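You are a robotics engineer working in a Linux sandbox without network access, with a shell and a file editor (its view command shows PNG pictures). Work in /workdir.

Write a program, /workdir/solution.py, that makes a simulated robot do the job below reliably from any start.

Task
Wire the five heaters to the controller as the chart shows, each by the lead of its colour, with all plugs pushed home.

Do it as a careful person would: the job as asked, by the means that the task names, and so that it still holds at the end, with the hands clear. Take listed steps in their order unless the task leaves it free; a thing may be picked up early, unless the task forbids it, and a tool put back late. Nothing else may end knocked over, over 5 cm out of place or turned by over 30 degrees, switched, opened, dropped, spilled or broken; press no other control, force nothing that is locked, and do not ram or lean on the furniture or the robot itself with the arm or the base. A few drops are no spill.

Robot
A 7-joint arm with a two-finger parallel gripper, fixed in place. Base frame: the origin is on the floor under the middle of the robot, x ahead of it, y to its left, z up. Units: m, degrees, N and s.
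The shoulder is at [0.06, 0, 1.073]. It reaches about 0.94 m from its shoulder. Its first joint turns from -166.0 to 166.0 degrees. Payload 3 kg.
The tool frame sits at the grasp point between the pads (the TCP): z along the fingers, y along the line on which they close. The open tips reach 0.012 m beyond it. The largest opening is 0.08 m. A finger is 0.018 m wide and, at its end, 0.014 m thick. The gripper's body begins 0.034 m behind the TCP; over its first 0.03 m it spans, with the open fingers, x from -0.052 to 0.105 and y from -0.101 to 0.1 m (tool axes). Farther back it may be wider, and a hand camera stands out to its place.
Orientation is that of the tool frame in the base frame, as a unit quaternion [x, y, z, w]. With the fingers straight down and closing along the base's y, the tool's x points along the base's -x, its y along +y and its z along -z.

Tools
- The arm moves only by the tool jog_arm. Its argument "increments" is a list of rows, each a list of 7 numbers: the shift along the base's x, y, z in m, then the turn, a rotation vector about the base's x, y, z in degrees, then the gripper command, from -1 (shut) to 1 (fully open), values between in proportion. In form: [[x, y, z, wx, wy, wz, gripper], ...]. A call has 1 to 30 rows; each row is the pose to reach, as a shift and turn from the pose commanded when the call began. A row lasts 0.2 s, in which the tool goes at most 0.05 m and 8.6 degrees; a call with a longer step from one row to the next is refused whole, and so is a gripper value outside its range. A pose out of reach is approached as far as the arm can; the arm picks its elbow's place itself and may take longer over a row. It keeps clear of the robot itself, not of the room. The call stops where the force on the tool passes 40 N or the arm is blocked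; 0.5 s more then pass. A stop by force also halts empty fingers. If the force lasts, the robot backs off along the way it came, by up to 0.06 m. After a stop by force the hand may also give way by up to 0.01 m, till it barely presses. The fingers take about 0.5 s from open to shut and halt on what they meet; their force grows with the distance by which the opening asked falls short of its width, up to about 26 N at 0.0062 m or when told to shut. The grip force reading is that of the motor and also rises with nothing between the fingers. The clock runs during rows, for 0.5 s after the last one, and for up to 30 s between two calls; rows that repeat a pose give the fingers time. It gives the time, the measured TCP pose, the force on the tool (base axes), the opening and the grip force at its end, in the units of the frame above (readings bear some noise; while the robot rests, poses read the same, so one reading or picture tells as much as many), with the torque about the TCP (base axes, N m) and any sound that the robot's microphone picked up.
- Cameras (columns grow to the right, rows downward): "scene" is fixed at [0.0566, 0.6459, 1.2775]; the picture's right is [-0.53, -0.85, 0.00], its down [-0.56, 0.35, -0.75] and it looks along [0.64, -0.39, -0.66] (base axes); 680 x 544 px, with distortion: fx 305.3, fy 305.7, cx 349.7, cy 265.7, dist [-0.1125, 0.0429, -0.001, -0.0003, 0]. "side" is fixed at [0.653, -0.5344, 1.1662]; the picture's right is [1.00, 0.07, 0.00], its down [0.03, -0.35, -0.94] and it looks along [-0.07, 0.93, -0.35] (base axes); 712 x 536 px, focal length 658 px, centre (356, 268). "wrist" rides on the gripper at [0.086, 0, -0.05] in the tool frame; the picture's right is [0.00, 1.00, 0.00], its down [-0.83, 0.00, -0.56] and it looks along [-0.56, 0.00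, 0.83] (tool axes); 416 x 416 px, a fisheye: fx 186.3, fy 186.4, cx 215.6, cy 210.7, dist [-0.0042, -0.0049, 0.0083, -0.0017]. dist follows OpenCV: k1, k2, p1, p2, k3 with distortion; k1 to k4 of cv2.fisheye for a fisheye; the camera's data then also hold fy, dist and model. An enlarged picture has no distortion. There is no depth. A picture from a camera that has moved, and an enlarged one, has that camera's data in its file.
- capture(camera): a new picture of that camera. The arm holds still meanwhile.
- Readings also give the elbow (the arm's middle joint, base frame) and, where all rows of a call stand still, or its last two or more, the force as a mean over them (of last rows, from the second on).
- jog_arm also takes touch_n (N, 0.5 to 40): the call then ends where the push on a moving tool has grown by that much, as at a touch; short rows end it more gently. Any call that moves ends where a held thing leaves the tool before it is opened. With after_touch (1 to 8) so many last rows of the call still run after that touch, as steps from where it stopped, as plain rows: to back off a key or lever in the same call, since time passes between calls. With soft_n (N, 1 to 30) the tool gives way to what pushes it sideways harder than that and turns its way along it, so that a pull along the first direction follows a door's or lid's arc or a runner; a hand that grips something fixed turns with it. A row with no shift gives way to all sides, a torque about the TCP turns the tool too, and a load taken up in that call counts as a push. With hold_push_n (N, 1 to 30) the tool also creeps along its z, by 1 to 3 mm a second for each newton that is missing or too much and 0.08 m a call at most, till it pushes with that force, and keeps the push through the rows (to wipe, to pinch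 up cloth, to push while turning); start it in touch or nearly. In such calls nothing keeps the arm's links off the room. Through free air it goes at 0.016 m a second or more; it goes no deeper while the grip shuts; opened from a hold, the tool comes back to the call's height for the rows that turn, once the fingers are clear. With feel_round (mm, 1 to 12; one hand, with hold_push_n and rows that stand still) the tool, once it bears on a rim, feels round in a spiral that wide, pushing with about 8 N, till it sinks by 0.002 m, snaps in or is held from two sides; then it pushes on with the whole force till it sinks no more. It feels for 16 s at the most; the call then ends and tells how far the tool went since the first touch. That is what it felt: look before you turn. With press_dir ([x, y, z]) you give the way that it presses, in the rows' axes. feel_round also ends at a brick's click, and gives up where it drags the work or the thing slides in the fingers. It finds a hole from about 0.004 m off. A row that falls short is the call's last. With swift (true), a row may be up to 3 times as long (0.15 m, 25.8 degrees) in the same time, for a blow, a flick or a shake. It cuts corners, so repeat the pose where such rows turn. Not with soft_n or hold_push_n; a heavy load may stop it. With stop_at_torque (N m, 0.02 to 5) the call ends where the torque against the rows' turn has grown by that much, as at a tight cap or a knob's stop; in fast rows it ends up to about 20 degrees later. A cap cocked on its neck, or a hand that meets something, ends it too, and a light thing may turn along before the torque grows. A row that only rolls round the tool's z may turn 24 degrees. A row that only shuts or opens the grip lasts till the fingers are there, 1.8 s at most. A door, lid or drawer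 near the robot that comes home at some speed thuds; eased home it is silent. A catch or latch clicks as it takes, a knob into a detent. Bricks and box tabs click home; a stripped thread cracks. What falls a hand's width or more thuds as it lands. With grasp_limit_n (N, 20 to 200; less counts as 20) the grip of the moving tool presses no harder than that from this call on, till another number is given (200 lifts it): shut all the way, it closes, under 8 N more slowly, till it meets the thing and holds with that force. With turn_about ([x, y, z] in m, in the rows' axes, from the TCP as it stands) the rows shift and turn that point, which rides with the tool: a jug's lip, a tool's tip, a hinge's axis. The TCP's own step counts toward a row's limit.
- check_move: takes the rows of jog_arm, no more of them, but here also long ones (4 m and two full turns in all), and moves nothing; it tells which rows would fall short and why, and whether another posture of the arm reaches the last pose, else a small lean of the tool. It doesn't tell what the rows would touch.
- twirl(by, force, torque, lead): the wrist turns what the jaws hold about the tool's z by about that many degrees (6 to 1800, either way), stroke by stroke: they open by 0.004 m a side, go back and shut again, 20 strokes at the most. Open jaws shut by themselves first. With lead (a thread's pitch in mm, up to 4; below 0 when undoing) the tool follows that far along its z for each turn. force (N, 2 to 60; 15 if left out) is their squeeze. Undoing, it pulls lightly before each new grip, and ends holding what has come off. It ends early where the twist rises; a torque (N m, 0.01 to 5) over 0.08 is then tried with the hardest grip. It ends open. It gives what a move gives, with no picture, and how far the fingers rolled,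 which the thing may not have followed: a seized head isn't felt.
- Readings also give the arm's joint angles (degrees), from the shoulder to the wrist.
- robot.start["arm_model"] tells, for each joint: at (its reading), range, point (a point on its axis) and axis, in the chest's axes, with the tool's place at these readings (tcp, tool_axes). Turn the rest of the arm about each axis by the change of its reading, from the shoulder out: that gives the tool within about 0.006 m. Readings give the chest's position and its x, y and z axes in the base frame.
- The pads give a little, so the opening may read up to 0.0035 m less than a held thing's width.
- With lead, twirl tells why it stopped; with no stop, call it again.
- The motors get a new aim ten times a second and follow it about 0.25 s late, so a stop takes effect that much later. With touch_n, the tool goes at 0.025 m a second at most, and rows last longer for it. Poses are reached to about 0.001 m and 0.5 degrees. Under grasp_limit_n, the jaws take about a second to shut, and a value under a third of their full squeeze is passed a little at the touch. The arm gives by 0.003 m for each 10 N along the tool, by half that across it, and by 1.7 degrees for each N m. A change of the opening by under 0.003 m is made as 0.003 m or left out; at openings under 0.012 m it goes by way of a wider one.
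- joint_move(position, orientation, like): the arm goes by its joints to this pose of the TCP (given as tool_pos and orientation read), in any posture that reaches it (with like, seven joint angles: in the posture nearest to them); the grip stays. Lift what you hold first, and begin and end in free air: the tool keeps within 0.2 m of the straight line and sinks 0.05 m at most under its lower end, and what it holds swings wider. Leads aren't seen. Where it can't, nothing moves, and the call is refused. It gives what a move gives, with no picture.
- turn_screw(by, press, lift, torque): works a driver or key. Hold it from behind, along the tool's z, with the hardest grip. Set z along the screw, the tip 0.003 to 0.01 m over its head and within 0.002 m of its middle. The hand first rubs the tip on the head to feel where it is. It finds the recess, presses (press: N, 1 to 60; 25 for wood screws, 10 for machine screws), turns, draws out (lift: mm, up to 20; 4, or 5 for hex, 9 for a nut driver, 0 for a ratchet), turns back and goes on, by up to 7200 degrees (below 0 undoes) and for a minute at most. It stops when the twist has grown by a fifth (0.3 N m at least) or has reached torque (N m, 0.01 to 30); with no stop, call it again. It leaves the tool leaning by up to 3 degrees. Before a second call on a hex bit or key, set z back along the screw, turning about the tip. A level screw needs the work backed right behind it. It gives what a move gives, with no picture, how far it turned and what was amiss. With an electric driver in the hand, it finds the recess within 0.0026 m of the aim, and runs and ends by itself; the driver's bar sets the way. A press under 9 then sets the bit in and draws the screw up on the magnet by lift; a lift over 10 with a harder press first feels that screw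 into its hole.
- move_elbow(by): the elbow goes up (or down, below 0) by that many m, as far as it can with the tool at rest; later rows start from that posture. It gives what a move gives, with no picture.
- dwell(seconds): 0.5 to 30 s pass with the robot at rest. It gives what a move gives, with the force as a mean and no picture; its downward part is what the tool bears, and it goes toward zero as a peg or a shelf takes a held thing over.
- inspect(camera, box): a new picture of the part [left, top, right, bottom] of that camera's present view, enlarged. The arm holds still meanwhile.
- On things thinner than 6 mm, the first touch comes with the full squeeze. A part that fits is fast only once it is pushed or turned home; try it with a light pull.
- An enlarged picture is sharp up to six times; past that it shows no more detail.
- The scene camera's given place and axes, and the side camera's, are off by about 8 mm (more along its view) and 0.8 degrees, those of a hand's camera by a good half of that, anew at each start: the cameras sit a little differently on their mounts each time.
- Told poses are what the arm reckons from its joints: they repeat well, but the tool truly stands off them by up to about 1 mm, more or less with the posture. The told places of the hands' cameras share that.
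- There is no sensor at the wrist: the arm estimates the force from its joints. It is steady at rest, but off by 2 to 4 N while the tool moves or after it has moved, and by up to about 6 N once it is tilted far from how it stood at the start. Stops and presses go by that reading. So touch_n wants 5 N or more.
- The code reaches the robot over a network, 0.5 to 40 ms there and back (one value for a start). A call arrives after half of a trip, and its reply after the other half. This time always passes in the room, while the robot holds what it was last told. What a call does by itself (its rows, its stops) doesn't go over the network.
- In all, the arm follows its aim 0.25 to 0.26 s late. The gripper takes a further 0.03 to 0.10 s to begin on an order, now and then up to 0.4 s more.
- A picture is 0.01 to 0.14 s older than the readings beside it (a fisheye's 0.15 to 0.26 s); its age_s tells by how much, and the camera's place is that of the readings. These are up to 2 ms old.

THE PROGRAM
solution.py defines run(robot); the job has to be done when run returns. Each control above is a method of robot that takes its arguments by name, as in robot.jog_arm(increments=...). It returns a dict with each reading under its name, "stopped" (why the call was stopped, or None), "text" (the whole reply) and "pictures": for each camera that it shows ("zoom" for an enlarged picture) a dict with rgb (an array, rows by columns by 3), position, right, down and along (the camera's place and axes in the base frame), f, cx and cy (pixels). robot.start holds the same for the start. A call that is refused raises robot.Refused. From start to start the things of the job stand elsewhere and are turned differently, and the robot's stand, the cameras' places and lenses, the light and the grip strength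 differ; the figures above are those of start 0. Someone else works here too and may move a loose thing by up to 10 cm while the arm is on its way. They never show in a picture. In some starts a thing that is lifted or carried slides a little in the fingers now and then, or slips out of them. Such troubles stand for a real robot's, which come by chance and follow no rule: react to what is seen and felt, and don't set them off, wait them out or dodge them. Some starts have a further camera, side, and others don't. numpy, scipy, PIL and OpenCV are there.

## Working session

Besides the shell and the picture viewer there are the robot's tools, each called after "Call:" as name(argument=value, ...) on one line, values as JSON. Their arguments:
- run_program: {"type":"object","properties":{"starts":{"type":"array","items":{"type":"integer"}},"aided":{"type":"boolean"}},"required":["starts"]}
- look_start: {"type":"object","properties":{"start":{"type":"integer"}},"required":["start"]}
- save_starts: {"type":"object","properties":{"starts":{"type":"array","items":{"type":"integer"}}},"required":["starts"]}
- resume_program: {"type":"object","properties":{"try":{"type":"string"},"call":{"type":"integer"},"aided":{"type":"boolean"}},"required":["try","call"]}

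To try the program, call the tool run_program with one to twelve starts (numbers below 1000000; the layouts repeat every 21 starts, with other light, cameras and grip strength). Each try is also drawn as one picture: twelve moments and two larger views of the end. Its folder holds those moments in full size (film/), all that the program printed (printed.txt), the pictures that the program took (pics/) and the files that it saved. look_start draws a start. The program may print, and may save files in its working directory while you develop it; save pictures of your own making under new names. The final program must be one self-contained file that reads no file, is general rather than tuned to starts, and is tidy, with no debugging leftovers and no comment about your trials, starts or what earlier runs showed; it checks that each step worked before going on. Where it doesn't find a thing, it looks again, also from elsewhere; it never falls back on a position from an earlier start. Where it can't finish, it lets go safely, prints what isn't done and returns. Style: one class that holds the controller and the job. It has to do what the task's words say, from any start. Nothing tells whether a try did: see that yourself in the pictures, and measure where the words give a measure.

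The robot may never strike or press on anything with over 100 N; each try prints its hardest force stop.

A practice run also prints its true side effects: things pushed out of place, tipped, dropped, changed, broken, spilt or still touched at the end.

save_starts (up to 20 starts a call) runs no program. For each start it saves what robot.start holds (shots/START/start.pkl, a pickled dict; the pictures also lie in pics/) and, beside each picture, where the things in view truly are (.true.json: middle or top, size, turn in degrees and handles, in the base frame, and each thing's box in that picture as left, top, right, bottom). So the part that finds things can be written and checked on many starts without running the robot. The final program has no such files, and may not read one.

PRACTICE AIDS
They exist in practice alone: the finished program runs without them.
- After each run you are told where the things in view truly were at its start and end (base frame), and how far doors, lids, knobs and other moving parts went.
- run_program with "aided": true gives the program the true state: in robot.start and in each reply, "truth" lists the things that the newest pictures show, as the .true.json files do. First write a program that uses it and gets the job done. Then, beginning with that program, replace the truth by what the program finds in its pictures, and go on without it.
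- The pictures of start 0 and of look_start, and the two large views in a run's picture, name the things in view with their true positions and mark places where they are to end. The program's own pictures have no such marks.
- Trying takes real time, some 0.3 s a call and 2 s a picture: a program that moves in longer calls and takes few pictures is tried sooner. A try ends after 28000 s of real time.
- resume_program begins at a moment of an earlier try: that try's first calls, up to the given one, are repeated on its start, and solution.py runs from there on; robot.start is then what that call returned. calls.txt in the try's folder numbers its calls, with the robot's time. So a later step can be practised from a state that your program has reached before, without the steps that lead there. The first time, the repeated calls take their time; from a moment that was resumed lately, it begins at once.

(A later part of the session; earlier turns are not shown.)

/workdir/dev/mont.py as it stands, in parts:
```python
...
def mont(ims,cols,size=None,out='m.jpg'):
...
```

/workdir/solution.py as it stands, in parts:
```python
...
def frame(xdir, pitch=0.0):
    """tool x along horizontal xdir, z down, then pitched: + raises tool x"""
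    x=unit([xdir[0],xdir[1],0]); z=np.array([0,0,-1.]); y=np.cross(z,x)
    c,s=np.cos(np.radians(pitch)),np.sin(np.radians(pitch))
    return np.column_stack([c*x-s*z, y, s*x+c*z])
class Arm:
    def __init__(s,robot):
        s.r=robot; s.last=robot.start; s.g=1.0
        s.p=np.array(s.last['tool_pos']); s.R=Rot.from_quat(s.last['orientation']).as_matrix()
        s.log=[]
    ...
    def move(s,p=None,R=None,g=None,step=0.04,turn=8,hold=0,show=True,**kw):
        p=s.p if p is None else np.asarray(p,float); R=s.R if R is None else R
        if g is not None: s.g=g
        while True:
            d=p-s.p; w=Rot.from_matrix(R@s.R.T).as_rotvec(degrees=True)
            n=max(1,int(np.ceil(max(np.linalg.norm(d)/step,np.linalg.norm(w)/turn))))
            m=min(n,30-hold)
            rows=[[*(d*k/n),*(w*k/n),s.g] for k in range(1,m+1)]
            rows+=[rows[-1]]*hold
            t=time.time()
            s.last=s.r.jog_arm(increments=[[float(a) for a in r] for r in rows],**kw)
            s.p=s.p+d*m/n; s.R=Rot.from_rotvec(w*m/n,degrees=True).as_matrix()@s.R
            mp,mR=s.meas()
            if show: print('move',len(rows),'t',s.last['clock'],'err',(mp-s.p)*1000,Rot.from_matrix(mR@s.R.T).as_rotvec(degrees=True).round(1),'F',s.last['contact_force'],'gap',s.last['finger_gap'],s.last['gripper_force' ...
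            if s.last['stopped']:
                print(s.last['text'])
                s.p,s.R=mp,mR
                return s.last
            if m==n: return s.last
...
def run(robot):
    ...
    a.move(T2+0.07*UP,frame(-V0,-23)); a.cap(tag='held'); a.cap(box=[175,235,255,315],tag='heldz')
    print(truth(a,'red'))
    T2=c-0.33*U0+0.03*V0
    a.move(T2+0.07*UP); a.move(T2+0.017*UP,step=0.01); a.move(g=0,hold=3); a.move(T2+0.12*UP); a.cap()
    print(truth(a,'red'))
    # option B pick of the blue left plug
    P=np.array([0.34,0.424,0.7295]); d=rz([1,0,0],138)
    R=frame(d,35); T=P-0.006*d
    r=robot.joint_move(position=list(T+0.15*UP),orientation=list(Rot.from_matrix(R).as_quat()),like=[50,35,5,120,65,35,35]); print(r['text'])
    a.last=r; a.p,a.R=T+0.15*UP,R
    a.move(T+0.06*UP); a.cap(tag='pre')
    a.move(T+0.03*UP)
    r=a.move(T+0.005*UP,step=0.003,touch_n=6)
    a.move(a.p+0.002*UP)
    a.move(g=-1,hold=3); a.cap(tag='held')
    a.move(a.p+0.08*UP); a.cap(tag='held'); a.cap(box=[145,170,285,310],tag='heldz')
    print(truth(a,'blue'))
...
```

```bash
cd /workdir; cat > dev/p1_head.py <<'EOF'
"""Wire five heaters to a controller with patch leads, as a chart shows."""
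import itertools
from types import SimpleNamespace as Record

import cv2
import numpy as np
from scipy.optimize import least_squares, linear_sum_assignment
from scipy.spatial.transform import Rotation

UP = np.array([0.0, 0.0, 1.0])
COLOURS = ("red", "yellow", "green", "blue", "black")
USUAL_BENCH_HEIGHT = 0.73   # only aims the first look; the height is measured afterwards

# The hand camera's place and axes (right, down, along) in the tool frame.
LENS = np.array([0.086, 0.0, -0.05])
LENS_AXES = np.array([[0.0, 1.0, 0.0], [-0.8266, 0.0, -0.5628], [-0.5628, 0.0, 0.8266]])

# A plug: barrel, metal pin ahead of it, black sleeve behind it. Lengths in m.
BARREL_R, BARREL_L = 0.0075, 0.032
PIN_R, PIN_L = 0.00275, 0.030
SLEEVE_L = 0.010
HOLE_R, RING_R = 0.0035, 0.0097


class Trouble(Exception):
    """A step did not work."""


# ---------------------------------------------------------------- geometry

def unit(v):
    v = np.asarray(v, float)
    return v / np.linalg.norm(v, axis=-1, keepdims=True)


def level(v):
    """The horizontal unit vector that v points along."""
    return unit([v[0], v[1], 0.0])


def turned(v, degrees, axis=UP):
    return Rotation.from_rotvec(np.asarray(axis) * degrees, degrees=True).apply(v)


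def angle_between(a, b):
    """The turn about the vertical from a to b, in degrees."""
    return np.degrees(np.arctan2(a[0] * b[1] - a[1] * b[0], a[0] * b[0] + a[1] * b[1]))


def hand_axes(heading, lean):
    """Tool axes with the camera looking along heading and the fingers leaning that way."""
    ahead = level(heading)
    c, s = np.cos(np.radians(lean)), np.sin(np.radians(lean))
    x, z = -c * ahead - s * UP, s * ahead - c * UP
    return np.column_stack([x, np.cross(z, x), z])


def grid(origin, ex, ey, xs, ys):
    """Points of a plane as an array of rows (ys) by columns (xs) by 3."""
    return origin + np.asarray(xs)[None, :, None] * ex + np.asarray(ys)[:, None, None] * ey


def span(half, step):
    n = int(round(half / step))
    return np.arange(-n, n + 1) * step


# ---------------------------------------------------------------- pictures

def as_view(picture):
    return Record(rgb=picture["rgb"], place=np.array(picture["position"], float),
                  axes=np.array([picture[k] for k in ("right", "down", "along")], float),
                  f=np.array([picture["f"], picture.get("fy", picture["f"])]),
                  centre=np.array([picture["cx"], picture["cy"]]),
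                  model=picture.get("model"), dist=picture.get("dist"))


def changed(record, **fields):
    return Record(**{**vars(record), **fields})


def remounted(view, mount):
    """A hand camera's view, with the shift and turn of its mount (camera axes) put right."""
    return changed(view, place=view.place + mount[:3] @ view.axes,
                   axes=Rotation.from_rotvec(mount[3:]).as_matrix() @ view.axes)


def project(view, points):
    local = (np.asarray(points) - view.place) @ view.axes.T
    xy, z = local[..., :2], local[..., 2:]
    if view.model == "fisheye":
        r = np.linalg.norm(xy, axis=-1, keepdims=True) + 1e-12
        t = np.arctan2(r, z)
        xy = xy * t * np.polyval([*view.dist[3::-1], 1.0], np.minimum(t * t, 1.6)) / r
    else:
        xy = xy / np.maximum(z, 1e-3)
        if view.model:
            r2 = np.minimum((xy * xy).sum(-1, keepdims=True), 2.5)
            xy = xy * (1 + view.dist[0] * r2 + view.dist[1] * r2 * r2)
    return xy * view.f + view.centre


def rays(view, pixels):
    """Lines of sight of an enlarged (undistorted) picture."""
    xy = (np.asarray(pixels, float) - view.centre) / view.f
    return unit(np.concatenate([xy, np.ones_like(xy[..., :1])], -1) @ view.axes)


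def on_plane(view, pixels, origin, normal):
    d = rays(view, pixels)
    return view.place + d * (((origin - view.place) @ normal) / (d @ normal))[..., None]


def triangulate(sightings):
    """The point nearest to the lines of sight of (view, pixel) pairs."""
    across = [np.eye(3) - np.outer(rays(v, px), rays(v, px)) for v, px in sightings]
    return np.linalg.solve(sum(across), sum(a @ v.place for a, (v, _) in zip(across, sightings)))


def lookup(image, pixels):
    """Image values at pixels, an array of rows by columns by 2."""
    pixels = np.asarray(pixels, np.float32)
    return cv2.remap(image, pixels[..., 0], pixels[..., 1], cv2.INTER_LINEAR,
                     borderMode=cv2.BORDER_REPLICATE)


def inside(view, pixels):
    size = np.array(view.rgb.shape[1::-1])
    seen = ((pixels >= 0) & (pixels <= size - 1)).all(-1)
    if view.model == "fisheye":
        seen &= np.linalg.norm(pixels - view.centre, axis=-1) < 0.47 * size.min()
    return seen


def rectify(view, points):
    """The picture as it falls on a grid of points, and which of them it covers."""
    pixels = project(view, points)
    return lookup(view.rgb.astype(np.float32), pixels), inside(view, pixels)


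def peaks(score, least, apart):
    """Local maxima of a score map as rows of (column, row, value), the best first."""
    top = cv2.dilate(score, np.ones((2 * apart + 1,) * 2, np.uint8))
    found = []
    for y, x in zip(*np.nonzero((score >= top) & (score > least))):
        if 0 < y < score.shape[0] - 1 and 0 < x < score.shape[1] - 1:
            shift = [0.5 * (a - c) / min(a - 2 * b + c, -1e-9)
                     for a, b, c in (score[y, x - 1:x + 2], score[y - 1:y + 2, x])]
            found.append((x + shift[0], y + shift[1], score[y, x]))
    return np.array(sorted(found, key=lambda p: -p[2])).reshape(-1, 3)


def correlate(image, pattern):
    """Normalised correlation with an odd-sized pattern, at the image's own size."""
    rows, columns = pattern.shape[0] // 2, pattern.shape[1] // 2
    padded = cv2.copyMakeBorder(image, rows, rows, columns, columns, cv2.BORDER_REPLICATE)
    return cv2.matchTemplate(padded, pattern.astype(np.float32), cv2.TM_CCOEFF_NORMED)


# ---------------------------------------------------------------- finding the bench and sockets

def find_strands(view):
    """Long, thin red, green or blue lines on a light ground: (length, middle, direction)."""
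    step = 0.003
    points = grid(USUAL_BENCH_HEIGHT * UP, *np.eye(3)[:2], span(1.1, step), span(1.1, step))
    image, seen = rectify(view, points)
    if not seen.any():
        return []
    ground = cv2.medianBlur(image.astype(np.uint8), 15).astype(np.float32)
    tint = np.log(cv2.GaussianBlur(image, (0, 0), 0.8) + 8) - np.log(ground + 8)
    light = seen & (ground.mean(2) > 0.5 * np.percentile(image.mean(2)[seen], 97))
    strands = []
    for own, others in ((0, [1, 2]), (1, [0]), (2, [0])):
        mask = (light & (tint[..., own] > tint[..., others].max(2) + 0.07)
                & (tint[..., own] > tint.max(2) - 0.01) & (tint[..., others].mean(2) < -0.1))
        count, labels, stats, _ = cv2.connectedComponentsWithStats(
            cv2.dilate(mask.astype(np.uint8), np.ones((3, 3), np.uint8)))
        for k in range(1, count):
            length = np.hypot(*stats[k, 2:4]) * step
            if 0.38 < length < 0.8 and stats[k, 4] * step ** 2 / length < 0.03:
                line = points[labels == k]
                way = np.linalg.svd(line - line.mean(0), full_matrices=False)[2][0]
                strands.append((length, line.mean(0), way))
    return strands


def socket_pattern(step, ringed):
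    """A socket face-on: a dark hole in a light plate, or in a light ring on black."""
    r = np.hypot(*np.meshgrid(*[span(0.012 if ringed else 0.007, step)] * 2))
    light = np.clip((r - HOLE_R) / step + 0.5, 0, 1)
    if ringed:
        light *= np.clip((RING_R - r) / step + 0.5, 0, 1)
    return cv2.GaussianBlur(light.astype(np.float32), (0, 0), 0.0004 / step + 0.3)


def find_socket_row(view, near, inward, ringed):
    """Pixels of five evenly spaced sockets, left to right, on a face about at near."""
    step, right = 0.0008, np.cross(inward, UP)
    points = grid(near, right, UP, span(0.45, step), span(0.13, step))
    image, seen = rectify(view, points)
    grey = image.mean(2)
    rings, holes = (np.max([correlate(grey, socket_pattern(step / scale, kind))
                            for scale in (0.7, 0.85, 1.0, 1.2, 1.45)], 0) for kind in (True, False))
    score = rings if ringed else holes * (cv2.dilate(rings, np.ones((5, 5), np.uint8)) < 0.6)
    spots = peaks((score * seen).astype(np.float32), 0.6, 8)[:40]
    if len(spots) < 5:
        return None
    pixels = project(view, lookup(points.astype(np.float32), spots[None, :, :2])[0])
    flat = on_plane(view, pixels, near, UP)
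    best, best_score = None, 0.0
    for a, b in itertools.permutations(range(len(spots)), 2):
        row = flat[b] - flat[a]
        if 0.13 < row @ right < 0.32 and abs(row @ inward) < 0.45 * (row @ right):
            off = np.linalg.norm(flat[a] + np.linspace(0, 1, 5)[:, None, None] * row - flat, axis=2)
            members = off.argmin(1)
            if off.min(1).max() < 0.005 and spots[members, 2].sum() > best_score:
                best, best_score = pixels[members], spots[members, 2].sum()
    return best


def find_socket(view, near, inward, ringed, within):
    """The pixel of the socket that lies within that distance of near, or None."""
    step = 0.00025
    offsets = span(within + 0.012, step)
    points = grid(near, np.cross(inward, UP), UP, offsets, offsets)
    image, seen = rectify(view, points)
    close = np.linalg.norm(points - near, axis=2) < within + 0.001
    spots = peaks(correlate(image.mean(2), socket_pattern(step, ringed)), 0.72, 8)
    for x, y, _ in spots:
        if (close & seen)[int(y), int(x)]:
            return project(view, near + (x - len(offsets) // 2) * step * np.cross(inward, UP)
                           + (y - len(offsets) // 2) * step * UP)
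    return None


def fit_mount(sightings, points):
    """The hand camera's mounting error and the points, from (view, index, pixel) sightings."""
    def residuals(x):
        moved = points + x[6:].reshape(-1, 3)
        misses = [project(remounted(view, x[:6]), moved[k]) - pixel for view, k, pixel in sightings]
        return np.concatenate([*misses, 0.3 * x[:3] / 0.004, 0.3 * x[3:6] / 0.008])

    fit = least_squares(residuals, np.zeros(6 + points.size), x_scale=1e-3, loss="soft_l1", f_scale=0.7)
    return fit.x[:6], points + fit.x[6:].reshape(-1, 3), np.median(np.abs(fit.fun))

EOF
cat > dev/p2_arm.py <<'EOF'

class Wiring:
    """The arm's controller and the wiring job."""

    def __init__(self, robot):
        self.robot = robot
        self.reading = robot.start
        self.grip = 1.0
        self.settled = True
        self.mount = np.zeros(6)
        self.fisheye = as_view(robot.start["pictures"]["wrist"])

    # ------------------------------------------------------------ moving

    @property
    def tcp(self):
        return np.array(self.reading["tool_pos"], float)

    @property
    def axes(self):
        return Rotation.from_quat(self.reading["orientation"]).as_matrix()

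    def jog(self, shift=(0, 0, 0), turn=(0, 0, 0), step=0.035, rest=0, **options):
        """Shift and turn the tool in even rows; tells why it stopped early, if it did."""
        change = np.concatenate([shift, turn]).astype(float)
        count = max(1, int(np.ceil(max(np.linalg.norm(shift) / step, np.linalg.norm(turn) / 7.5))))
        calls = -(-count // (30 - rest))
        count = -(-count // calls)
        rows = [[*map(float, change * k / count / calls), self.grip] for k in range(1, count + 1)]
        for _ in range(calls):
            self.reading = self.robot.jog_arm(increments=rows + rows[-1:] * rest, **options)
            if self.reading["stopped"]:
                break
        self.settled = rest >= 2
        return self.reading["stopped"]

    def move(self, place=None, axes=None, **options):
        shift = np.zeros(3) if place is None else place - self.tcp
        turn = np.zeros(3) if axes is None else Rotation.from_matrix(axes @ self.axes.T).as_rotvec(degrees=True)
        return self.jog(shift, turn, **options)

    def set_gap(self, gap):
        self.grip = float(np.clip(gap / 0.04 - 1, -1, 1))
        self.jog(rest=2)

    # ------------------------------------------------------------ looking

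    def enlarge(self, points):
        """An enlarged picture from the hand camera that takes in these points."""
        if not self.settled:
            self.reading, self.settled = self.robot.dwell(seconds=0.5), True
        lens = remounted(changed(self.fisheye, place=self.tcp + self.axes @ LENS,
                                 axes=LENS_AXES @ self.axes.T), self.mount)
        pixels = project(lens, np.reshape(points, (-1, 3)))
        size = self.fisheye.rgb.shape[0]
        half = np.clip(np.ptp(pixels, axis=0).max() / 2 + 2, 24, size / 3)
        middle = np.clip((pixels.min(0) + pixels.max(0)) / 2, half, size - half)
        box = [int(round(edge)) for edge in (*(middle - half), *(middle + half))]
        reply = self.robot.inspect(camera="wrist", box=box)
        return remounted(as_view(reply["pictures"]["zoom"]), self.mount)

    def aim(self, target, heading, lean, distance):
        """Put the hand camera at that distance, with the target on its axis."""
        axes = hand_axes(heading, lean)
        self.move(target - axes @ (LENS + distance * LENS_AXES[2]), axes, rest=2)

    # ------------------------------------------------------------ surveying

    def find_leads_roughly(self):
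        """The middle of the leads, and the way across them that points away from the robot."""
        strands = [s for name in ("scene", "wrist") for s in find_strands(as_view(self.robot.start["pictures"][name]))]
        first = level(self.tcp)
        for bearing in (0, 40, -40, 80, -80, None):
            groups = [[s for s in strands if abs(s[2] @ way) > 0.95] for _, _, way in strands]
            group = max(groups, key=lambda g: sum(s[0] for s in g), default=[])
            if len(group) >= 2:
                middle = np.median([s[1] for s in group], axis=0)
                across = [np.cross(UP, s[2]) for s in group]
                return middle, level(sum(a * np.sign(a @ middle) for a in across))
            if bearing is not None:
                heading = turned(first, bearing)
                self.move(0.5 * heading + max(self.tcp[2], 1.05) * UP, hand_axes(heading, 0), rest=2)
                strands += find_strands(as_view(self.robot.capture(camera="wrist")["pictures"]["wrist"]))
        raise Trouble("the leads were not found")

    def find_rows_roughly(self, middle, inward):
        """The controller's and the heaters' sockets to about 1 cm, by triangulation."""
        right = np.cross(inward, UP)
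        near = middle + 0.19 * inward + 0.03 * UP
        seen = {False: [], True: []}
        for aside, lean, distance in ((-0.07, 22, 0.36), (0.07, 22, 0.36), (-0.18, 25, 0.33), (0.18, 25, 0.33),
                                      (0.0, 15, 0.42), (-0.25, 18, 0.3), (0.25, 18, 0.3)):
            self.aim(near + aside * right, inward, lean, distance)
            for side in (-1, 1):
                if min(map(len, seen.values())) < 2:
                    view = self.enlarge(grid(near + 0.16 * side * right, right, UP, (-0.24, 0.24), (-0.05, 0.05)))
                    for ringed, rows in seen.items():
                        row = find_socket_row(view, near, inward, ringed)
                        if row is not None and all(np.linalg.norm(v.place - view.place) > 0.05 for v, _ in rows):
                            rows.append((view, row))
            if min(map(len, seen.values())) >= 2:
                return [np.array([triangulate([(v, row[k]) for v, row in seen[ringed]]) for k in range(5)])
                        for ringed in (False, True)]
        raise Trouble("the sockets were not found")

    def measure_rows(self, rows):
        """Measure the sockets from several sides, which also tells how the camera is mounted."""
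        sightings, fronts = [], []
        for ringed, row in enumerate(rows):
            inward = level(np.cross(UP, row[4] - row[0]))
            for swing, lean, distance in ((0, 25, 0.2), (32, 12, 0.24), (0, 0, 0.22), (-32, 30, 0.24)):
                self.aim(row[2], turned(inward, swing), lean, distance)
                view = self.enlarge(grid(row[2], unit(row[4] - row[0]), UP, (-0.135, 0.135), (-0.02, 0.04)))
                if (swing, lean) == (0, 25):
                    fronts.append(view)
                for k, socket in enumerate(row):
                    pixel = find_socket(view, socket, inward, ringed, 0.014)
                    if pixel is not None:
                        sightings.append((view, 5 * ringed + k, pixel))
        if min(sum(s[1] == k for s in sightings) for k in range(10)) < 2:
            raise Trouble("a socket could not be measured")
        mount, sockets, miss = fit_mount(sightings, np.concatenate(rows))
        if miss > 1.0:
            raise Trouble("the views of the sockets do not agree")
        self.mount = mount
        self.dbg = (sightings, miss)
        return sockets.reshape(2, 5, 3), [remounted(view, mount) for view in fronts]
EOF
cat > dev/debug.py <<'EOF'

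import pickle, time, traceback
np.set_printoptions(precision=4, suppress=True, linewidth=200)
class Spy:
    def __init__(s, robot):
        s.r=robot; s.start=robot.start; s.Refused=robot.Refused; s.n=0; s.log=[]; s.last=robot.start; s.tag=''; s.truth=None; s.verbose=True
    def __getattr__(s, name):
        def call(**kw):
            r=getattr(s.r,name)(**kw); s.n+=1
            if r.get('truth'): s.truth=r['truth']
            if 'tool_pos' in r: s.last=r
            for c,p in r.get('pictures',{}).items():
                p=dict(p); p['rgb']=cv2.imencode('.png',p['rgb'])[1]
                s.log.append(dict(n=s.n,tag=s.tag,pic=p,truth=r.get('truth'),box=kw.get('box'),**{k:s.last[k] for k in ('tool_pos','orientation','finger_gap','joint angles','clock')}))
            if name=='jog_arm' and s.verbose:
                o={k:v for k,v in kw.items() if k!='increments'}
                print(f"   #{s.n} t{r['clock']} d{(np.array(kw['increments'][-1][:3])*1000).round(1).tolist()} w{np.round(kw['increments'][-1][3:6]).astype(int).tolist()} {o or ''} p{r['tool_pos']} F{r['contact_force']} g{r['finger_gap']} q{np.round(r['joint angles']).astype(int).tolist()}", (r['stopped'] or '')[:90], {k:v for k,v in r.items() if 'sound' in k or 'heard' in k} or '')
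            return r
        return call
def run(robot):
    spy=Spy(robot); job=JOB(spy); t=time.time()
    try: experiment(job,spy)
    except Exception: print(traceback.format_exc())
    print('real',round(time.time()-t),'cpu',round(time.process_time()))
    pickle.dump(dict(log=spy.log,state={k:v for k,v in vars(job).items() if k not in('robot','reading','fisheye')}),open('log.pkl','wb'))
EOF
cat > dev/x1.py <<'EOF'
JOB=Wiring
def experiment(j,spy):
    spy.verbose=False
    mid,inw=j.find_leads_roughly(); print(mid,inw)
    rows=j.find_rows_roughly(mid,inw); print('n',spy.n)
    S,fr=j.measure_rows(rows); j.S=S
    print('mount',j.mount[:3]*1000,np.degrees(j.mount[3:]),'miss',j.dbg[1],len(j.dbg[0]),'rough err',np.abs(S-np.array(rows)).max())
    for r in S:
        e=level(r[4]-r[0]); print(r[2],angle_between([1,0,0],e),'sp',np.diff(r@e)*1000,'dev',(r-r.mean(0))@np.cross(UP,e)*1000,'z',r[:,2])
    c=S.mean((0,1)); right=level(S[1,4]-S[0,0]); inw=np.cross(UP,right)
    spy.tag='chart'
    t=c+0.19*inw+0.17*UP
    j.aim(t,inw,42,0.45); j.enlarge(grid(t,right,UP,(-.28,.28),(-.15,.15)))
    spy.tag='top'
    for s in (-1,1):
        t=c-0.15*inw+s*0.3*right-0.03*UP
        j.move(c-0.12*inw+s*0.24*right+0.2*UP,hand_axes(inw,0),rest=2)
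        j.enlarge(grid(t,right,inw,(-.2,.2),(-.17,.17)))
        spy.capture(camera='wrist')
EOF
cat dev/p1_head.py dev/p2_arm.py dev/debug.py dev/x1.py > solution.py
```

```text
(no output)
```

Call:
run_program(starts=[0,4,8,14,16,18], aided=true)

```text
start 0: the program ran to its end; ended at 34 s after 30 calls; force stops 0; side effects: none; picture: runs/005_start0/film.png
truly, at the start (base frame, m): red lead middle [0.465, 0.365, 0.733]; red plug middle [0.253, 0.568, 0.737], turned -134.0 degrees; red plug middle [0.68, 0.164, 0.737], turned 47.0 degrees; yellow lead middle [0.551, 0.434, 0.733]; yellow plug middle [0.318, 0.611, 0.737], turned -128.0 degrees; yellow plug middle [0.795, 0.272, 0.737], turned 52.0 degrees; blue lead middle [0.554, 0.222, 0.733]; blue plug middle [0.34, 0.424, 0.737], turned 48.0 degrees; blue plug middle [0.768, 0.021, 0.737], turned 49.0 degrees; green lead middle [0.656, 0.336, 0.733]; green plug middle [0.455, 0.547, 0.737], turned 51.0 degrees; green plug middle [0.862, 0.131, 0.737], turned -136.0 degrees; black lead middle [0.585, 0.289, 0.733]; black plug middle [0.371, 0.491, 0.737], turned -134.0 degrees; black plug middle [0.801, 0.09, 0.737], turned 47.0 degrees
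truly, at the end (base frame, m): red lead middle [0.465, 0.365, 0.733]; red plug middle [0.253, 0.568, 0.737], turned -134.0 degrees; red plug middle [0.68, 0.164, 0.737], turned 47.0 degrees; yellow lead middle [0.551, 0.434, 0.733]; yellow plug middle [0.318, 0.611, 0.737], turned -128.0 degrees; yellow plug middle [0.795, 0.272, 0.737], turned 52.0 degrees; blue lead middle [0.554, 0.222, 0.733]; blue plug middle [0.34, 0.424, 0.737], turned 48.0 degrees; blue plug middle [0.768, 0.021, 0.737], turned 49.0 degrees; green lead middle [0.656, 0.336, 0.733]; green plug middle [0.455, 0.547, 0.737], turned 51.0 degrees; green plug middle [0.862, 0.131, 0.737], turned -136.0 degrees; black lead middle [0.585, 0.289, 0.733]; black plug middle [0.371, 0.491, 0.737], turned -134.0 degrees; black plug middle [0.801, 0.09, 0.737], turned 47.0 degrees; blue sample cup middle [0.924, -0.101, 0.758], turned -45.0 degrees
[0.557  0.3484 0.73  ] [0.7037 0.7105 0.    ]
n 6
mount [-0.5987  1.0998 -2.1385] [ 0.2039 -0.7037 -0.0209] miss 0.16040592241377918 40 rough err 0.00794546494472248
[0.5542 0.5448 0.7655] -45.083279850381096 sp [49.3915 49.2495 49.1543 49.1001] dev [ 0.0548 -0.0113 -0.0378 -0.0606  0.0548] z [0.7653 0.7654 0.7655 0.7657 0.7657]
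[0.7881 0.311  0.7591] -44.95718115716341 sp [57.2754 57.1603 57.0741 56.9986] dev [ 0.0537  0.0081 -0.0537 -0.0619  0.0537] z [0.7589 0.759  0.7591 0.7592 0.7591]
real 35 cpu 3

start 4: the program ran to its end; ended at 36 s after 30 calls; force stops 0; side effects: none; picture: runs/005_start4/film.png
truly, at the start (base frame, m): red lead middle [0.4, 0.311, 0.733]; red plug middle [0.195, 0.521, 0.737], turned -136.0 degrees; red plug middle [0.608, 0.103, 0.737], turned 45.0 degrees; yellow lead middle [0.516, 0.335, 0.733]; yellow plug middle [0.347, 0.569, 0.737], turned 38.0 degrees; yellow plug middle [0.684, 0.101, 0.737], turned -129.0 degrees; blue lead middle [0.487, 0.145, 0.733]; blue plug middle [0.273, 0.346, 0.737], turned 48.0 degrees; blue plug middle [0.701, -0.057, 0.737], turned 49.0 degrees; green lead middle [0.491, 0.377, 0.733]; green plug middle [0.261, 0.559, 0.737], turned -129.0 degrees; green plug middle [0.715, 0.19, 0.737], turned 45.0 degrees; black lead middle [0.563, 0.235, 0.733]; black plug middle [0.34, 0.426, 0.737], turned -129.0 degrees; black plug middle [0.801, 0.066, 0.737], turned 52.0 degrees
truly, at the end (base frame, m): red lead middle [0.4, 0.311, 0.733]; red plug middle [0.195, 0.521, 0.737], turned -136.0 degrees; red plug middle [0.608, 0.103, 0.737], turned 45.0 degrees; yellow lead middle [0.516, 0.335, 0.733]; yellow plug middle [0.347, 0.569, 0.737], turned 38.0 degrees; yellow plug middle [0.684, 0.101, 0.737], turned -129.0 degrees; blue lead middle [0.487, 0.145, 0.733]; blue plug middle [0.273, 0.346, 0.737], turned 48.0 degrees; blue plug middle [0.701, -0.057, 0.737], turned 49.0 degrees; green lead middle [0.491, 0.377, 0.733]; green plug middle [0.261, 0.559, 0.737], turned -129.0 degrees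; green plug middle [0.715, 0.19, 0.737], turned 45.0 degrees; black lead middle [0.563, 0.235, 0.733]; black plug middle [0.34, 0.426, 0.737], turned -129.0 degrees; black plug middle [0.801, 0.066, 0.737], turned 52.0 degrees; blue sample cup middle [0.853, -0.172, 0.758], turned -45.0 degrees
[0.5018 0.2068 0.73  ] [0.6757 0.7372 0.    ]
n 6
mount [1.7685 3.3278 6.042 ] [ 0.168   0.0375 -0.1291] miss 0.16740815196767755 40 rough err 0.008095121406645533
[0.4829 0.4736 0.7672] -45.433143568518034 sp [50.2107 50.0045 49.8434 49.7186] dev [ 0.0084 -0.0043 -0.0029 -0.0096  0.0084] z [0.7666 0.7669 0.7672 0.7676 0.7678]
[0.7174 0.2396 0.7609] -45.448667517753776 sp [58.4242 58.195  58.0198 57.7326] dev [ 0.0166 -0.021  -0.0131  0.0008  0.0166] z [0.7602 0.7606 0.7609 0.7612 0.7616]
real 36 cpu 3

start 8: the program ran to its end; ended at 33 s after 30 calls; force stops 0; side effects: none; picture: runs/005_start8/film.png
truly, at the start (base frame, m): red lead middle [0.68, 0.206, 0.733]; red plug middle [0.494, 0.435, 0.737], turned -141.0 degrees; red plug middle [0.871, -0.017, 0.737], turned 40.0 degrees; yellow lead middle [0.519, 0.339, 0.733]; yellow plug middle [0.344, 0.574, 0.737], turned -144.0 degrees; yellow plug middle [0.695, 0.103, 0.737], turned 64.0 degrees; blue lead middle [0.432, 0.257, 0.733]; blue plug middle [0.239, 0.478, 0.737], turned 42.0 degrees; blue plug middle [0.625, 0.036, 0.737], turned -139.0 degrees; green lead middle [0.569, 0.318, 0.733]; green plug middle [0.341, 0.503, 0.737], turned 50.0 degrees; green plug middle [0.789, 0.124, 0.737], turned -134.0 degrees; black lead middle [0.472, 0.215, 0.733]; black plug middle [0.249, 0.402, 0.737], turned -134.0 degrees; black plug middle [0.702, 0.034, 0.737], turned 51.0 degrees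; scrap tray middle [0.071, 0.576, 0.745], turned -45.0 degrees
truly, at the end (base frame, m): red lead middle [0.68, 0.206, 0.733]; red plug middle [0.494, 0.435, 0.737], turned -141.0 degrees; red plug middle [0.871, -0.017, 0.737], turned 40.0 degrees; yellow lead middle [0.519, 0.339, 0.733]; yellow plug middle [0.344, 0.574, 0.737], turned -144.0 degrees; yellow plug middle [0.695, 0.103, 0.737], turned 64.0 degrees; blue lead middle [0.432, 0.257, 0.733]; blue plug middle [0.239, 0.478, 0.737], turned 42.0 degrees; blue plug middle [0.625, 0.036, 0.737], turned -139.0 degrees; green lead middle [0.569, 0.318, 0.733]; green plug middle [0.341, 0.503, 0.737], turned 50.0 degrees; green plug middle [0.789, 0.124, 0.737], turned -134.0 degrees; black lead middle [0.472, 0.215, 0.733]; black plug middle [0.249, 0.402, 0.737], turned -134.0 degrees; black plug middle [0.702, 0.034, 0.737], turned 51.0 degrees; blue sample cup middle [0.889, -0.207, 0.758], turned -45.0 degrees
[0.4593 0.2603 0.73  ] [0.7328 0.6804 0.    ]
n 6
mount [-4.3641 -1.6792 -6.2885] [-0.4461  0.2615 -0.1249] miss 0.10226537708334149 39 rough err 0.01196013570062704
[0.5191 0.4403 0.7672] -45.375760259725425 sp [49.4677 49.312  49.2681 49.1929] dev [ 0.0691 -0.0458 -0.0867 -0.0057  0.0691] z [0.7673 0.7673 0.7672 0.7671 0.7669]
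[0.7534 0.2061 0.7608] -45.289832954691846 sp [57.4529 57.3867 57.3083 57.3916] dev [ 0.1052 -0.0428 -0.1087 -0.0589  0.1052] z [0.761  0.761  0.7608 0.7606 0.7603]
real 30 cpu 3

start 14: the program ran to its end; ended at 34 s after 30 calls; force stops 0; side effects: none; picture: runs/005_start14/film.png
truly, at the start (base frame, m): red lead middle [0.509, 0.176, 0.733]; red plug middle [0.304, 0.386, 0.737], turned -136.0 degrees; red plug middle [0.717, -0.032, 0.737], turned 45.0 degrees; yellow lead middle [0.623, 0.281, 0.733]; yellow plug middle [0.402, 0.474, 0.737], turned -135.0 degrees; yellow plug middle [0.846, 0.089, 0.737], turned -140.0 degrees; blue lead middle [0.565, 0.07, 0.733]; blue plug middle [0.348, 0.268, 0.737], turned 49.0 degrees; blue plug middle [0.782, -0.129, 0.737], turned 50.0 degrees; green lead middle [0.721, 0.157, 0.733]; green plug middle [0.52, 0.372, 0.742], turned 58.0 degrees; green plug middle [0.926, -0.053, 0.737], turned -137.0 degrees; black lead middle [0.677, 0.112, 0.733]; black plug middle [0.462, 0.313, 0.737], turned -133.0 degrees; black plug middle [0.894, -0.087, 0.737], turned 48.0 degrees; scrap tray middle [0.141, 0.505, 0.745], turned -45.0 degrees
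truly, at the end (base frame, m): red lead middle [0.509, 0.176, 0.733]; red plug middle [0.304, 0.386, 0.737], turned -136.0 degrees; red plug middle [0.717, -0.032, 0.737], turned 45.0 degrees; yellow lead middle [0.623, 0.281, 0.733]; yellow plug middle [0.402, 0.474, 0.737], turned -135.0 degrees; yellow plug middle [0.846, 0.089, 0.737], turned -140.0 degrees; blue lead middle [0.565, 0.07, 0.733]; blue plug middle [0.348, 0.268, 0.737], turned 49.0 degrees; blue plug middle [0.782, -0.129, 0.737], turned 50.0 degrees; green lead middle [0.721, 0.157, 0.733]; green plug middle [0.52, 0.372, 0.742], turned 58.0 degrees; green plug middle [0.926, -0.053, 0.737], turned -137.0 degrees; black lead middle [0.677, 0.112, 0.733]; black plug middle [0.462, 0.313, 0.737], turned -133.0 degrees; black plug middle [0.894, -0.087, 0.737], turned 48.0 degrees; blue sample cup middle [0.96, -0.278, 0.758], turned -45.0 degrees
[0.5642 0.1538 0.73  ] [0.7075 0.7067 0.    ]
n 6
mount [4.485  2.9232 8.8051] [ 0.1301  0.5424 -0.1741] miss 0.1434401854755265 40 rough err 0.009837147911220534
[0.5872 0.3689 0.7683] -45.635101763929804 sp [49.9957 49.9118 49.8245 49.8981] dev [ 0.0675 -0.0204 -0.0625 -0.052   0.0675] z [0.7686 0.7685 0.7683 0.768  0.7677]
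[0.8215 0.1352 0.7617] -45.52377285312361 sp [58.0652 57.9628 57.9347 58.0768] dev [ 0.1105 -0.0423 -0.0912 -0.0875  0.1105] z [0.7622 0.762  0.7617 0.7614 0.7608]
real 31 cpu 3

start 16: the program ran to its end; ended at 34 s after 30 calls; force stops 0; side effects: none; picture: runs/005_start16/film.png
truly, at the start (base frame, m): red lead middle [0.442, 0.422, 0.733]; red plug middle [0.244, 0.636, 0.737], turned 37.0 degrees; red plug middle [0.647, 0.214, 0.737], turned 43.0 degrees; yellow lead middle [0.541, 0.469, 0.735]; yellow plug middle [0.382, 0.715, 0.737], turned 35.0 degrees; yellow plug middle [0.652, 0.203, 0.753], turned 90.0 degrees; blue lead middle [0.433, 0.416, 0.733]; blue plug middle [0.277, 0.665, 0.737], turned 36.0 degrees; blue plug middle [0.593, 0.169, 0.737], turned 35.0 degrees; green lead middle [0.549, 0.506, 0.733]; green plug middle [0.337, 0.708, 0.737], turned 38.0 degrees; green plug middle [0.756, 0.301, 0.737], turned -132.0 degrees; black lead middle [0.57, 0.379, 0.733]; black plug middle [0.391, 0.608, 0.737], turned -152.0 degrees; black plug middle [0.79, 0.186, 0.737], turned 54.0 degrees
truly, at the end (base frame, m): red lead middle [0.442, 0.422, 0.733]; red plug middle [0.244, 0.636, 0.737], turned 37.0 degrees; red plug middle [0.647, 0.214, 0.737], turned 43.0 degrees; yellow lead middle [0.541, 0.469, 0.735]; yellow plug middle [0.382, 0.715, 0.737], turned 35.0 degrees; yellow plug middle [0.652, 0.203, 0.753], turned 90.0 degrees; blue lead middle [0.433, 0.416, 0.733]; blue plug middle [0.277, 0.665, 0.737], turned 36.0 degrees; blue plug middle [0.593, 0.169, 0.737], turned 35.0 degrees; green lead middle [0.549, 0.506, 0.733]; green plug middle [0.337, 0.708, 0.737], turned 38.0 degrees;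 green plug middle [0.756, 0.301, 0.737], turned -132.0 degrees; black lead middle [0.57, 0.379, 0.733]; black plug middle [0.391, 0.608, 0.737], turned -152.0 degrees; black plug middle [0.79, 0.186, 0.737], turned 54.0 degrees; blue sample cup middle [0.889, -0.066, 0.758], turned -45.0 degrees
[0.4862 0.3501 0.73  ] [0.7741 0.633  0.    ]
n 6
mount [-0.4881 -4.0294  2.8878] [ 0.2088 -0.1849  0.4295] miss 0.11775126629984811 40 rough err 0.0052858205642238865
[0.5183 0.5806 0.7657] -44.76564376765708 sp [50.0743 50.0907 49.9979 50.0528] dev [-0.029   0.0317  0.0477 -0.0213 -0.029 ] z [0.7655 0.7656 0.7657 0.7659 0.766 ]
[0.7529 0.3465 0.7599] -44.79306585370076 sp [58.0672 58.1501 58.1703 57.9811] dev [-0.0779  0.0572  0.1025 -0.004  -0.0779] z [0.7596 0.7597 0.7599 0.7601 0.7604]
real 32 cpu 3

start 18: the program ran to its end; ended at 33 s after 30 calls; force stops 0; side effects: none; picture: runs/005_start18/film.png
truly, at the start (base frame, m): red lead middle [0.502, 0.184, 0.733]; red plug middle [0.269, 0.354, 0.737], turned 48.0 degrees; red plug middle [0.706, -0.017, 0.737], turned -137.0 degrees; yellow lead middle [0.576, 0.251, 0.733]; yellow plug middle [0.34, 0.42, 0.737], turned -132.0 degrees; yellow plug middle [0.826, 0.106, 0.737], turned -121.0 degrees; blue lead middle [0.58, 0.089, 0.733]; blue plug middle [0.375, 0.291, 0.737], turned -124.0 degrees; blue plug middle [0.789, -0.114, 0.737], turned 47.0 degrees; green lead middle [0.702, 0.155, 0.733]; green plug middle [0.536, 0.394, 0.737], turned 39.0 degrees; green plug middle [0.893, -0.064, 0.737], turned -137.0 degrees; black lead middle [0.607, 0.211, 0.733]; black plug middle [0.433, 0.445, 0.737], turned -131.0 degrees; black plug middle [0.783, -0.024, 0.737], turned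 37.0 degrees
truly, at the end (base frame, m): red lead middle [0.502, 0.184, 0.733]; red plug middle [0.269, 0.354, 0.737], turned 48.0 degrees; red plug middle [0.706, -0.017, 0.737], turned -137.0 degrees; yellow lead middle [0.576, 0.251, 0.733]; yellow plug middle [0.34, 0.42, 0.737], turned -132.0 degrees; yellow plug middle [0.826, 0.106, 0.737], turned -121.0 degrees; blue lead middle [0.58, 0.089, 0.733]; blue plug middle [0.375, 0.291, 0.737], turned -124.0 degrees; blue plug middle [0.789, -0.114, 0.737], turned 47.0 degrees; green lead middle [0.702, 0.155, 0.733]; green plug middle [0.536, 0.394, 0.737], turned 39.0 degrees; green plug middle [0.893, -0.064, 0.737], turned -137.0 degrees; black lead middle [0.607, 0.211, 0.733]; black plug middle [0.433, 0.445, 0.737], turned -131.0 degrees; black plug middle [0.783, -0.024, 0.737], turned 37.0 degrees; blue sample cup middle [0.96, -0.278, 0.758], turned -45.0 degrees
[0.6138 0.1769 0.73  ] [0.7027 0.7115 0.    ]
n 6
mount [-1.9169  2.9947  3.7989] [ 0.1031 -0.0424  0.1722] miss 0.15913123437070453 40 rough err 0.005247465755574665
[0.5882 0.3683 0.7662] -44.70716473519363 sp [50.1399 49.9911 49.9368 49.8743] dev [-0.0065 -0.0051  0.0236 -0.0055 -0.0065] z [0.7657 0.766  0.7662 0.7665 0.7667]
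[0.8226 0.1343 0.7604] -44.80560252088015 sp [58.0801 58.0722 57.9107 57.7015] dev [-0.0381  0.0527  0.0256 -0.002  -0.0381] z [0.7598 0.76   0.7604 0.7608 0.7611]
real 33 cpu 3
```

```bash
cd /workdir; cat > dev/lg.py <<'EOF'
import pickle,cv2,numpy as np,glob
from dev.mont import mont
np.set_printoptions(precision=4, suppress=True, linewidth=200)
class _U(pickle.Unpickler):
    def find_class(s,m,n):
        try: return super().find_class(m,n)
        except Exception: return type(n,(),{})
def load(run):
    D=_U(open(f'/workdir/runs/{run}/log.pkl','rb')).load()
    for l in D['log']: l['pic']['rgb']=cv2.imdecode(l['pic']['rgb'],cv2.IMREAD_COLOR)
    return D['log'],D['state']
def show(l,gain=1.3,txt=None):
    im=cv2.convertScaleAbs(cv2.rotate(l['pic']['rgb'][...,::-1].copy(),cv2.ROTATE_180) if l['pic']['rgb'].shape[0]==l['pic']['rgb'].shape[1] else l['pic']['rgb'][...,::-1].copy(),alpha=gain)
    cv2.putText(im,txt or f"{l['n']} {l['tag']}",(4,18),0,0.6,(255,0,255),2); return im
EOF
python3 - <<'EOF'
from dev.lg import *
from dev.p1_head import *
ims=[]
for s in (4,14,16):
    L,st=load(f'005_start{s}')
    ims+=[show(L[k]) for k in (-5,-4,-2,-1)]
for l in L[4:]:
    v=as_view(l['pic']);R=Rotation.from_quat(l['orientation']).as_matrix()
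    print((v.place-l['tool_pos'])@R*1000, Rotation.from_matrix(LENS_AXES.T@v.axes@R).as_rotvec(degrees=True).round(2), v.f[0], v.centre,l['box'])
mont(ims,4,400,'m.jpg')
EOF
```

```text
[ 86.0771  -0.6536 -49.9409] [-0.   -0.06  0.14] 216.3 [206.8 187.7] [95, 98, 337, 340]
[ 86.4885  -0.643  -50.1866] [ 0.03 -0.1   0.07] 309.9 [260.6 209.8] [99, 114, 291, 306]
[ 85.7555  -0.528  -50.2268] [-0.   -0.13  0.16] 229.8 [206.8 193.6] [98, 99, 334, 334]
[ 86.1546  -0.3418 -49.8213] [-0.01 -0.11  0.19] 313.2 [149.1 212.4] [144, 114, 333, 304]
[ 86.0919  -0.6281 -49.9682] [ 0.07 -0.17  0.14] 217.6 [205.6 187.5] [96, 98, 337, 340]
[ 86.6772  -0.6935 -49.8586] [ 0.08 -0.08  0.05] 306.9 [261.6 208.3] [98, 114, 291, 307]
[ 85.8693  -0.7706 -50.2087] [-0.02 -0.11  0.1 ] 227.4 [208.1 193.6] [97, 98, 334, 335]
[ 85.9609  -0.4434 -49.8858] [-0.1  -0.06  0.14] 312.1 [147.7 212.5] [144, 114, 334, 304]
[ 86.5332  -0.8427 -50.149 ] [ 0.1  -0.06  0.17] 263.1 [208.1 197. ] [106, 105, 325, 325]
[ 85.7496  -0.7717 -50.1931] [-0.03 -0.09  0.11] 97.0 [207.8 207.8] [118, 5, 373, 260]
[ 85.6793  -0.8428 -50.193 ] [-0.02 -0.09  0.11] 186.3 [215.6 210.7] None
[ 86.0227  -0.7569 -49.8328] [-0.02 -0.12  0.05] 97.0 [207.8 207.8] [61, 8, 315, 261]
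[ 86.0227  -0.7569 -49.8328] [-0.02 -0.12  0.05] 186.3 [215.6 210.7] None
```

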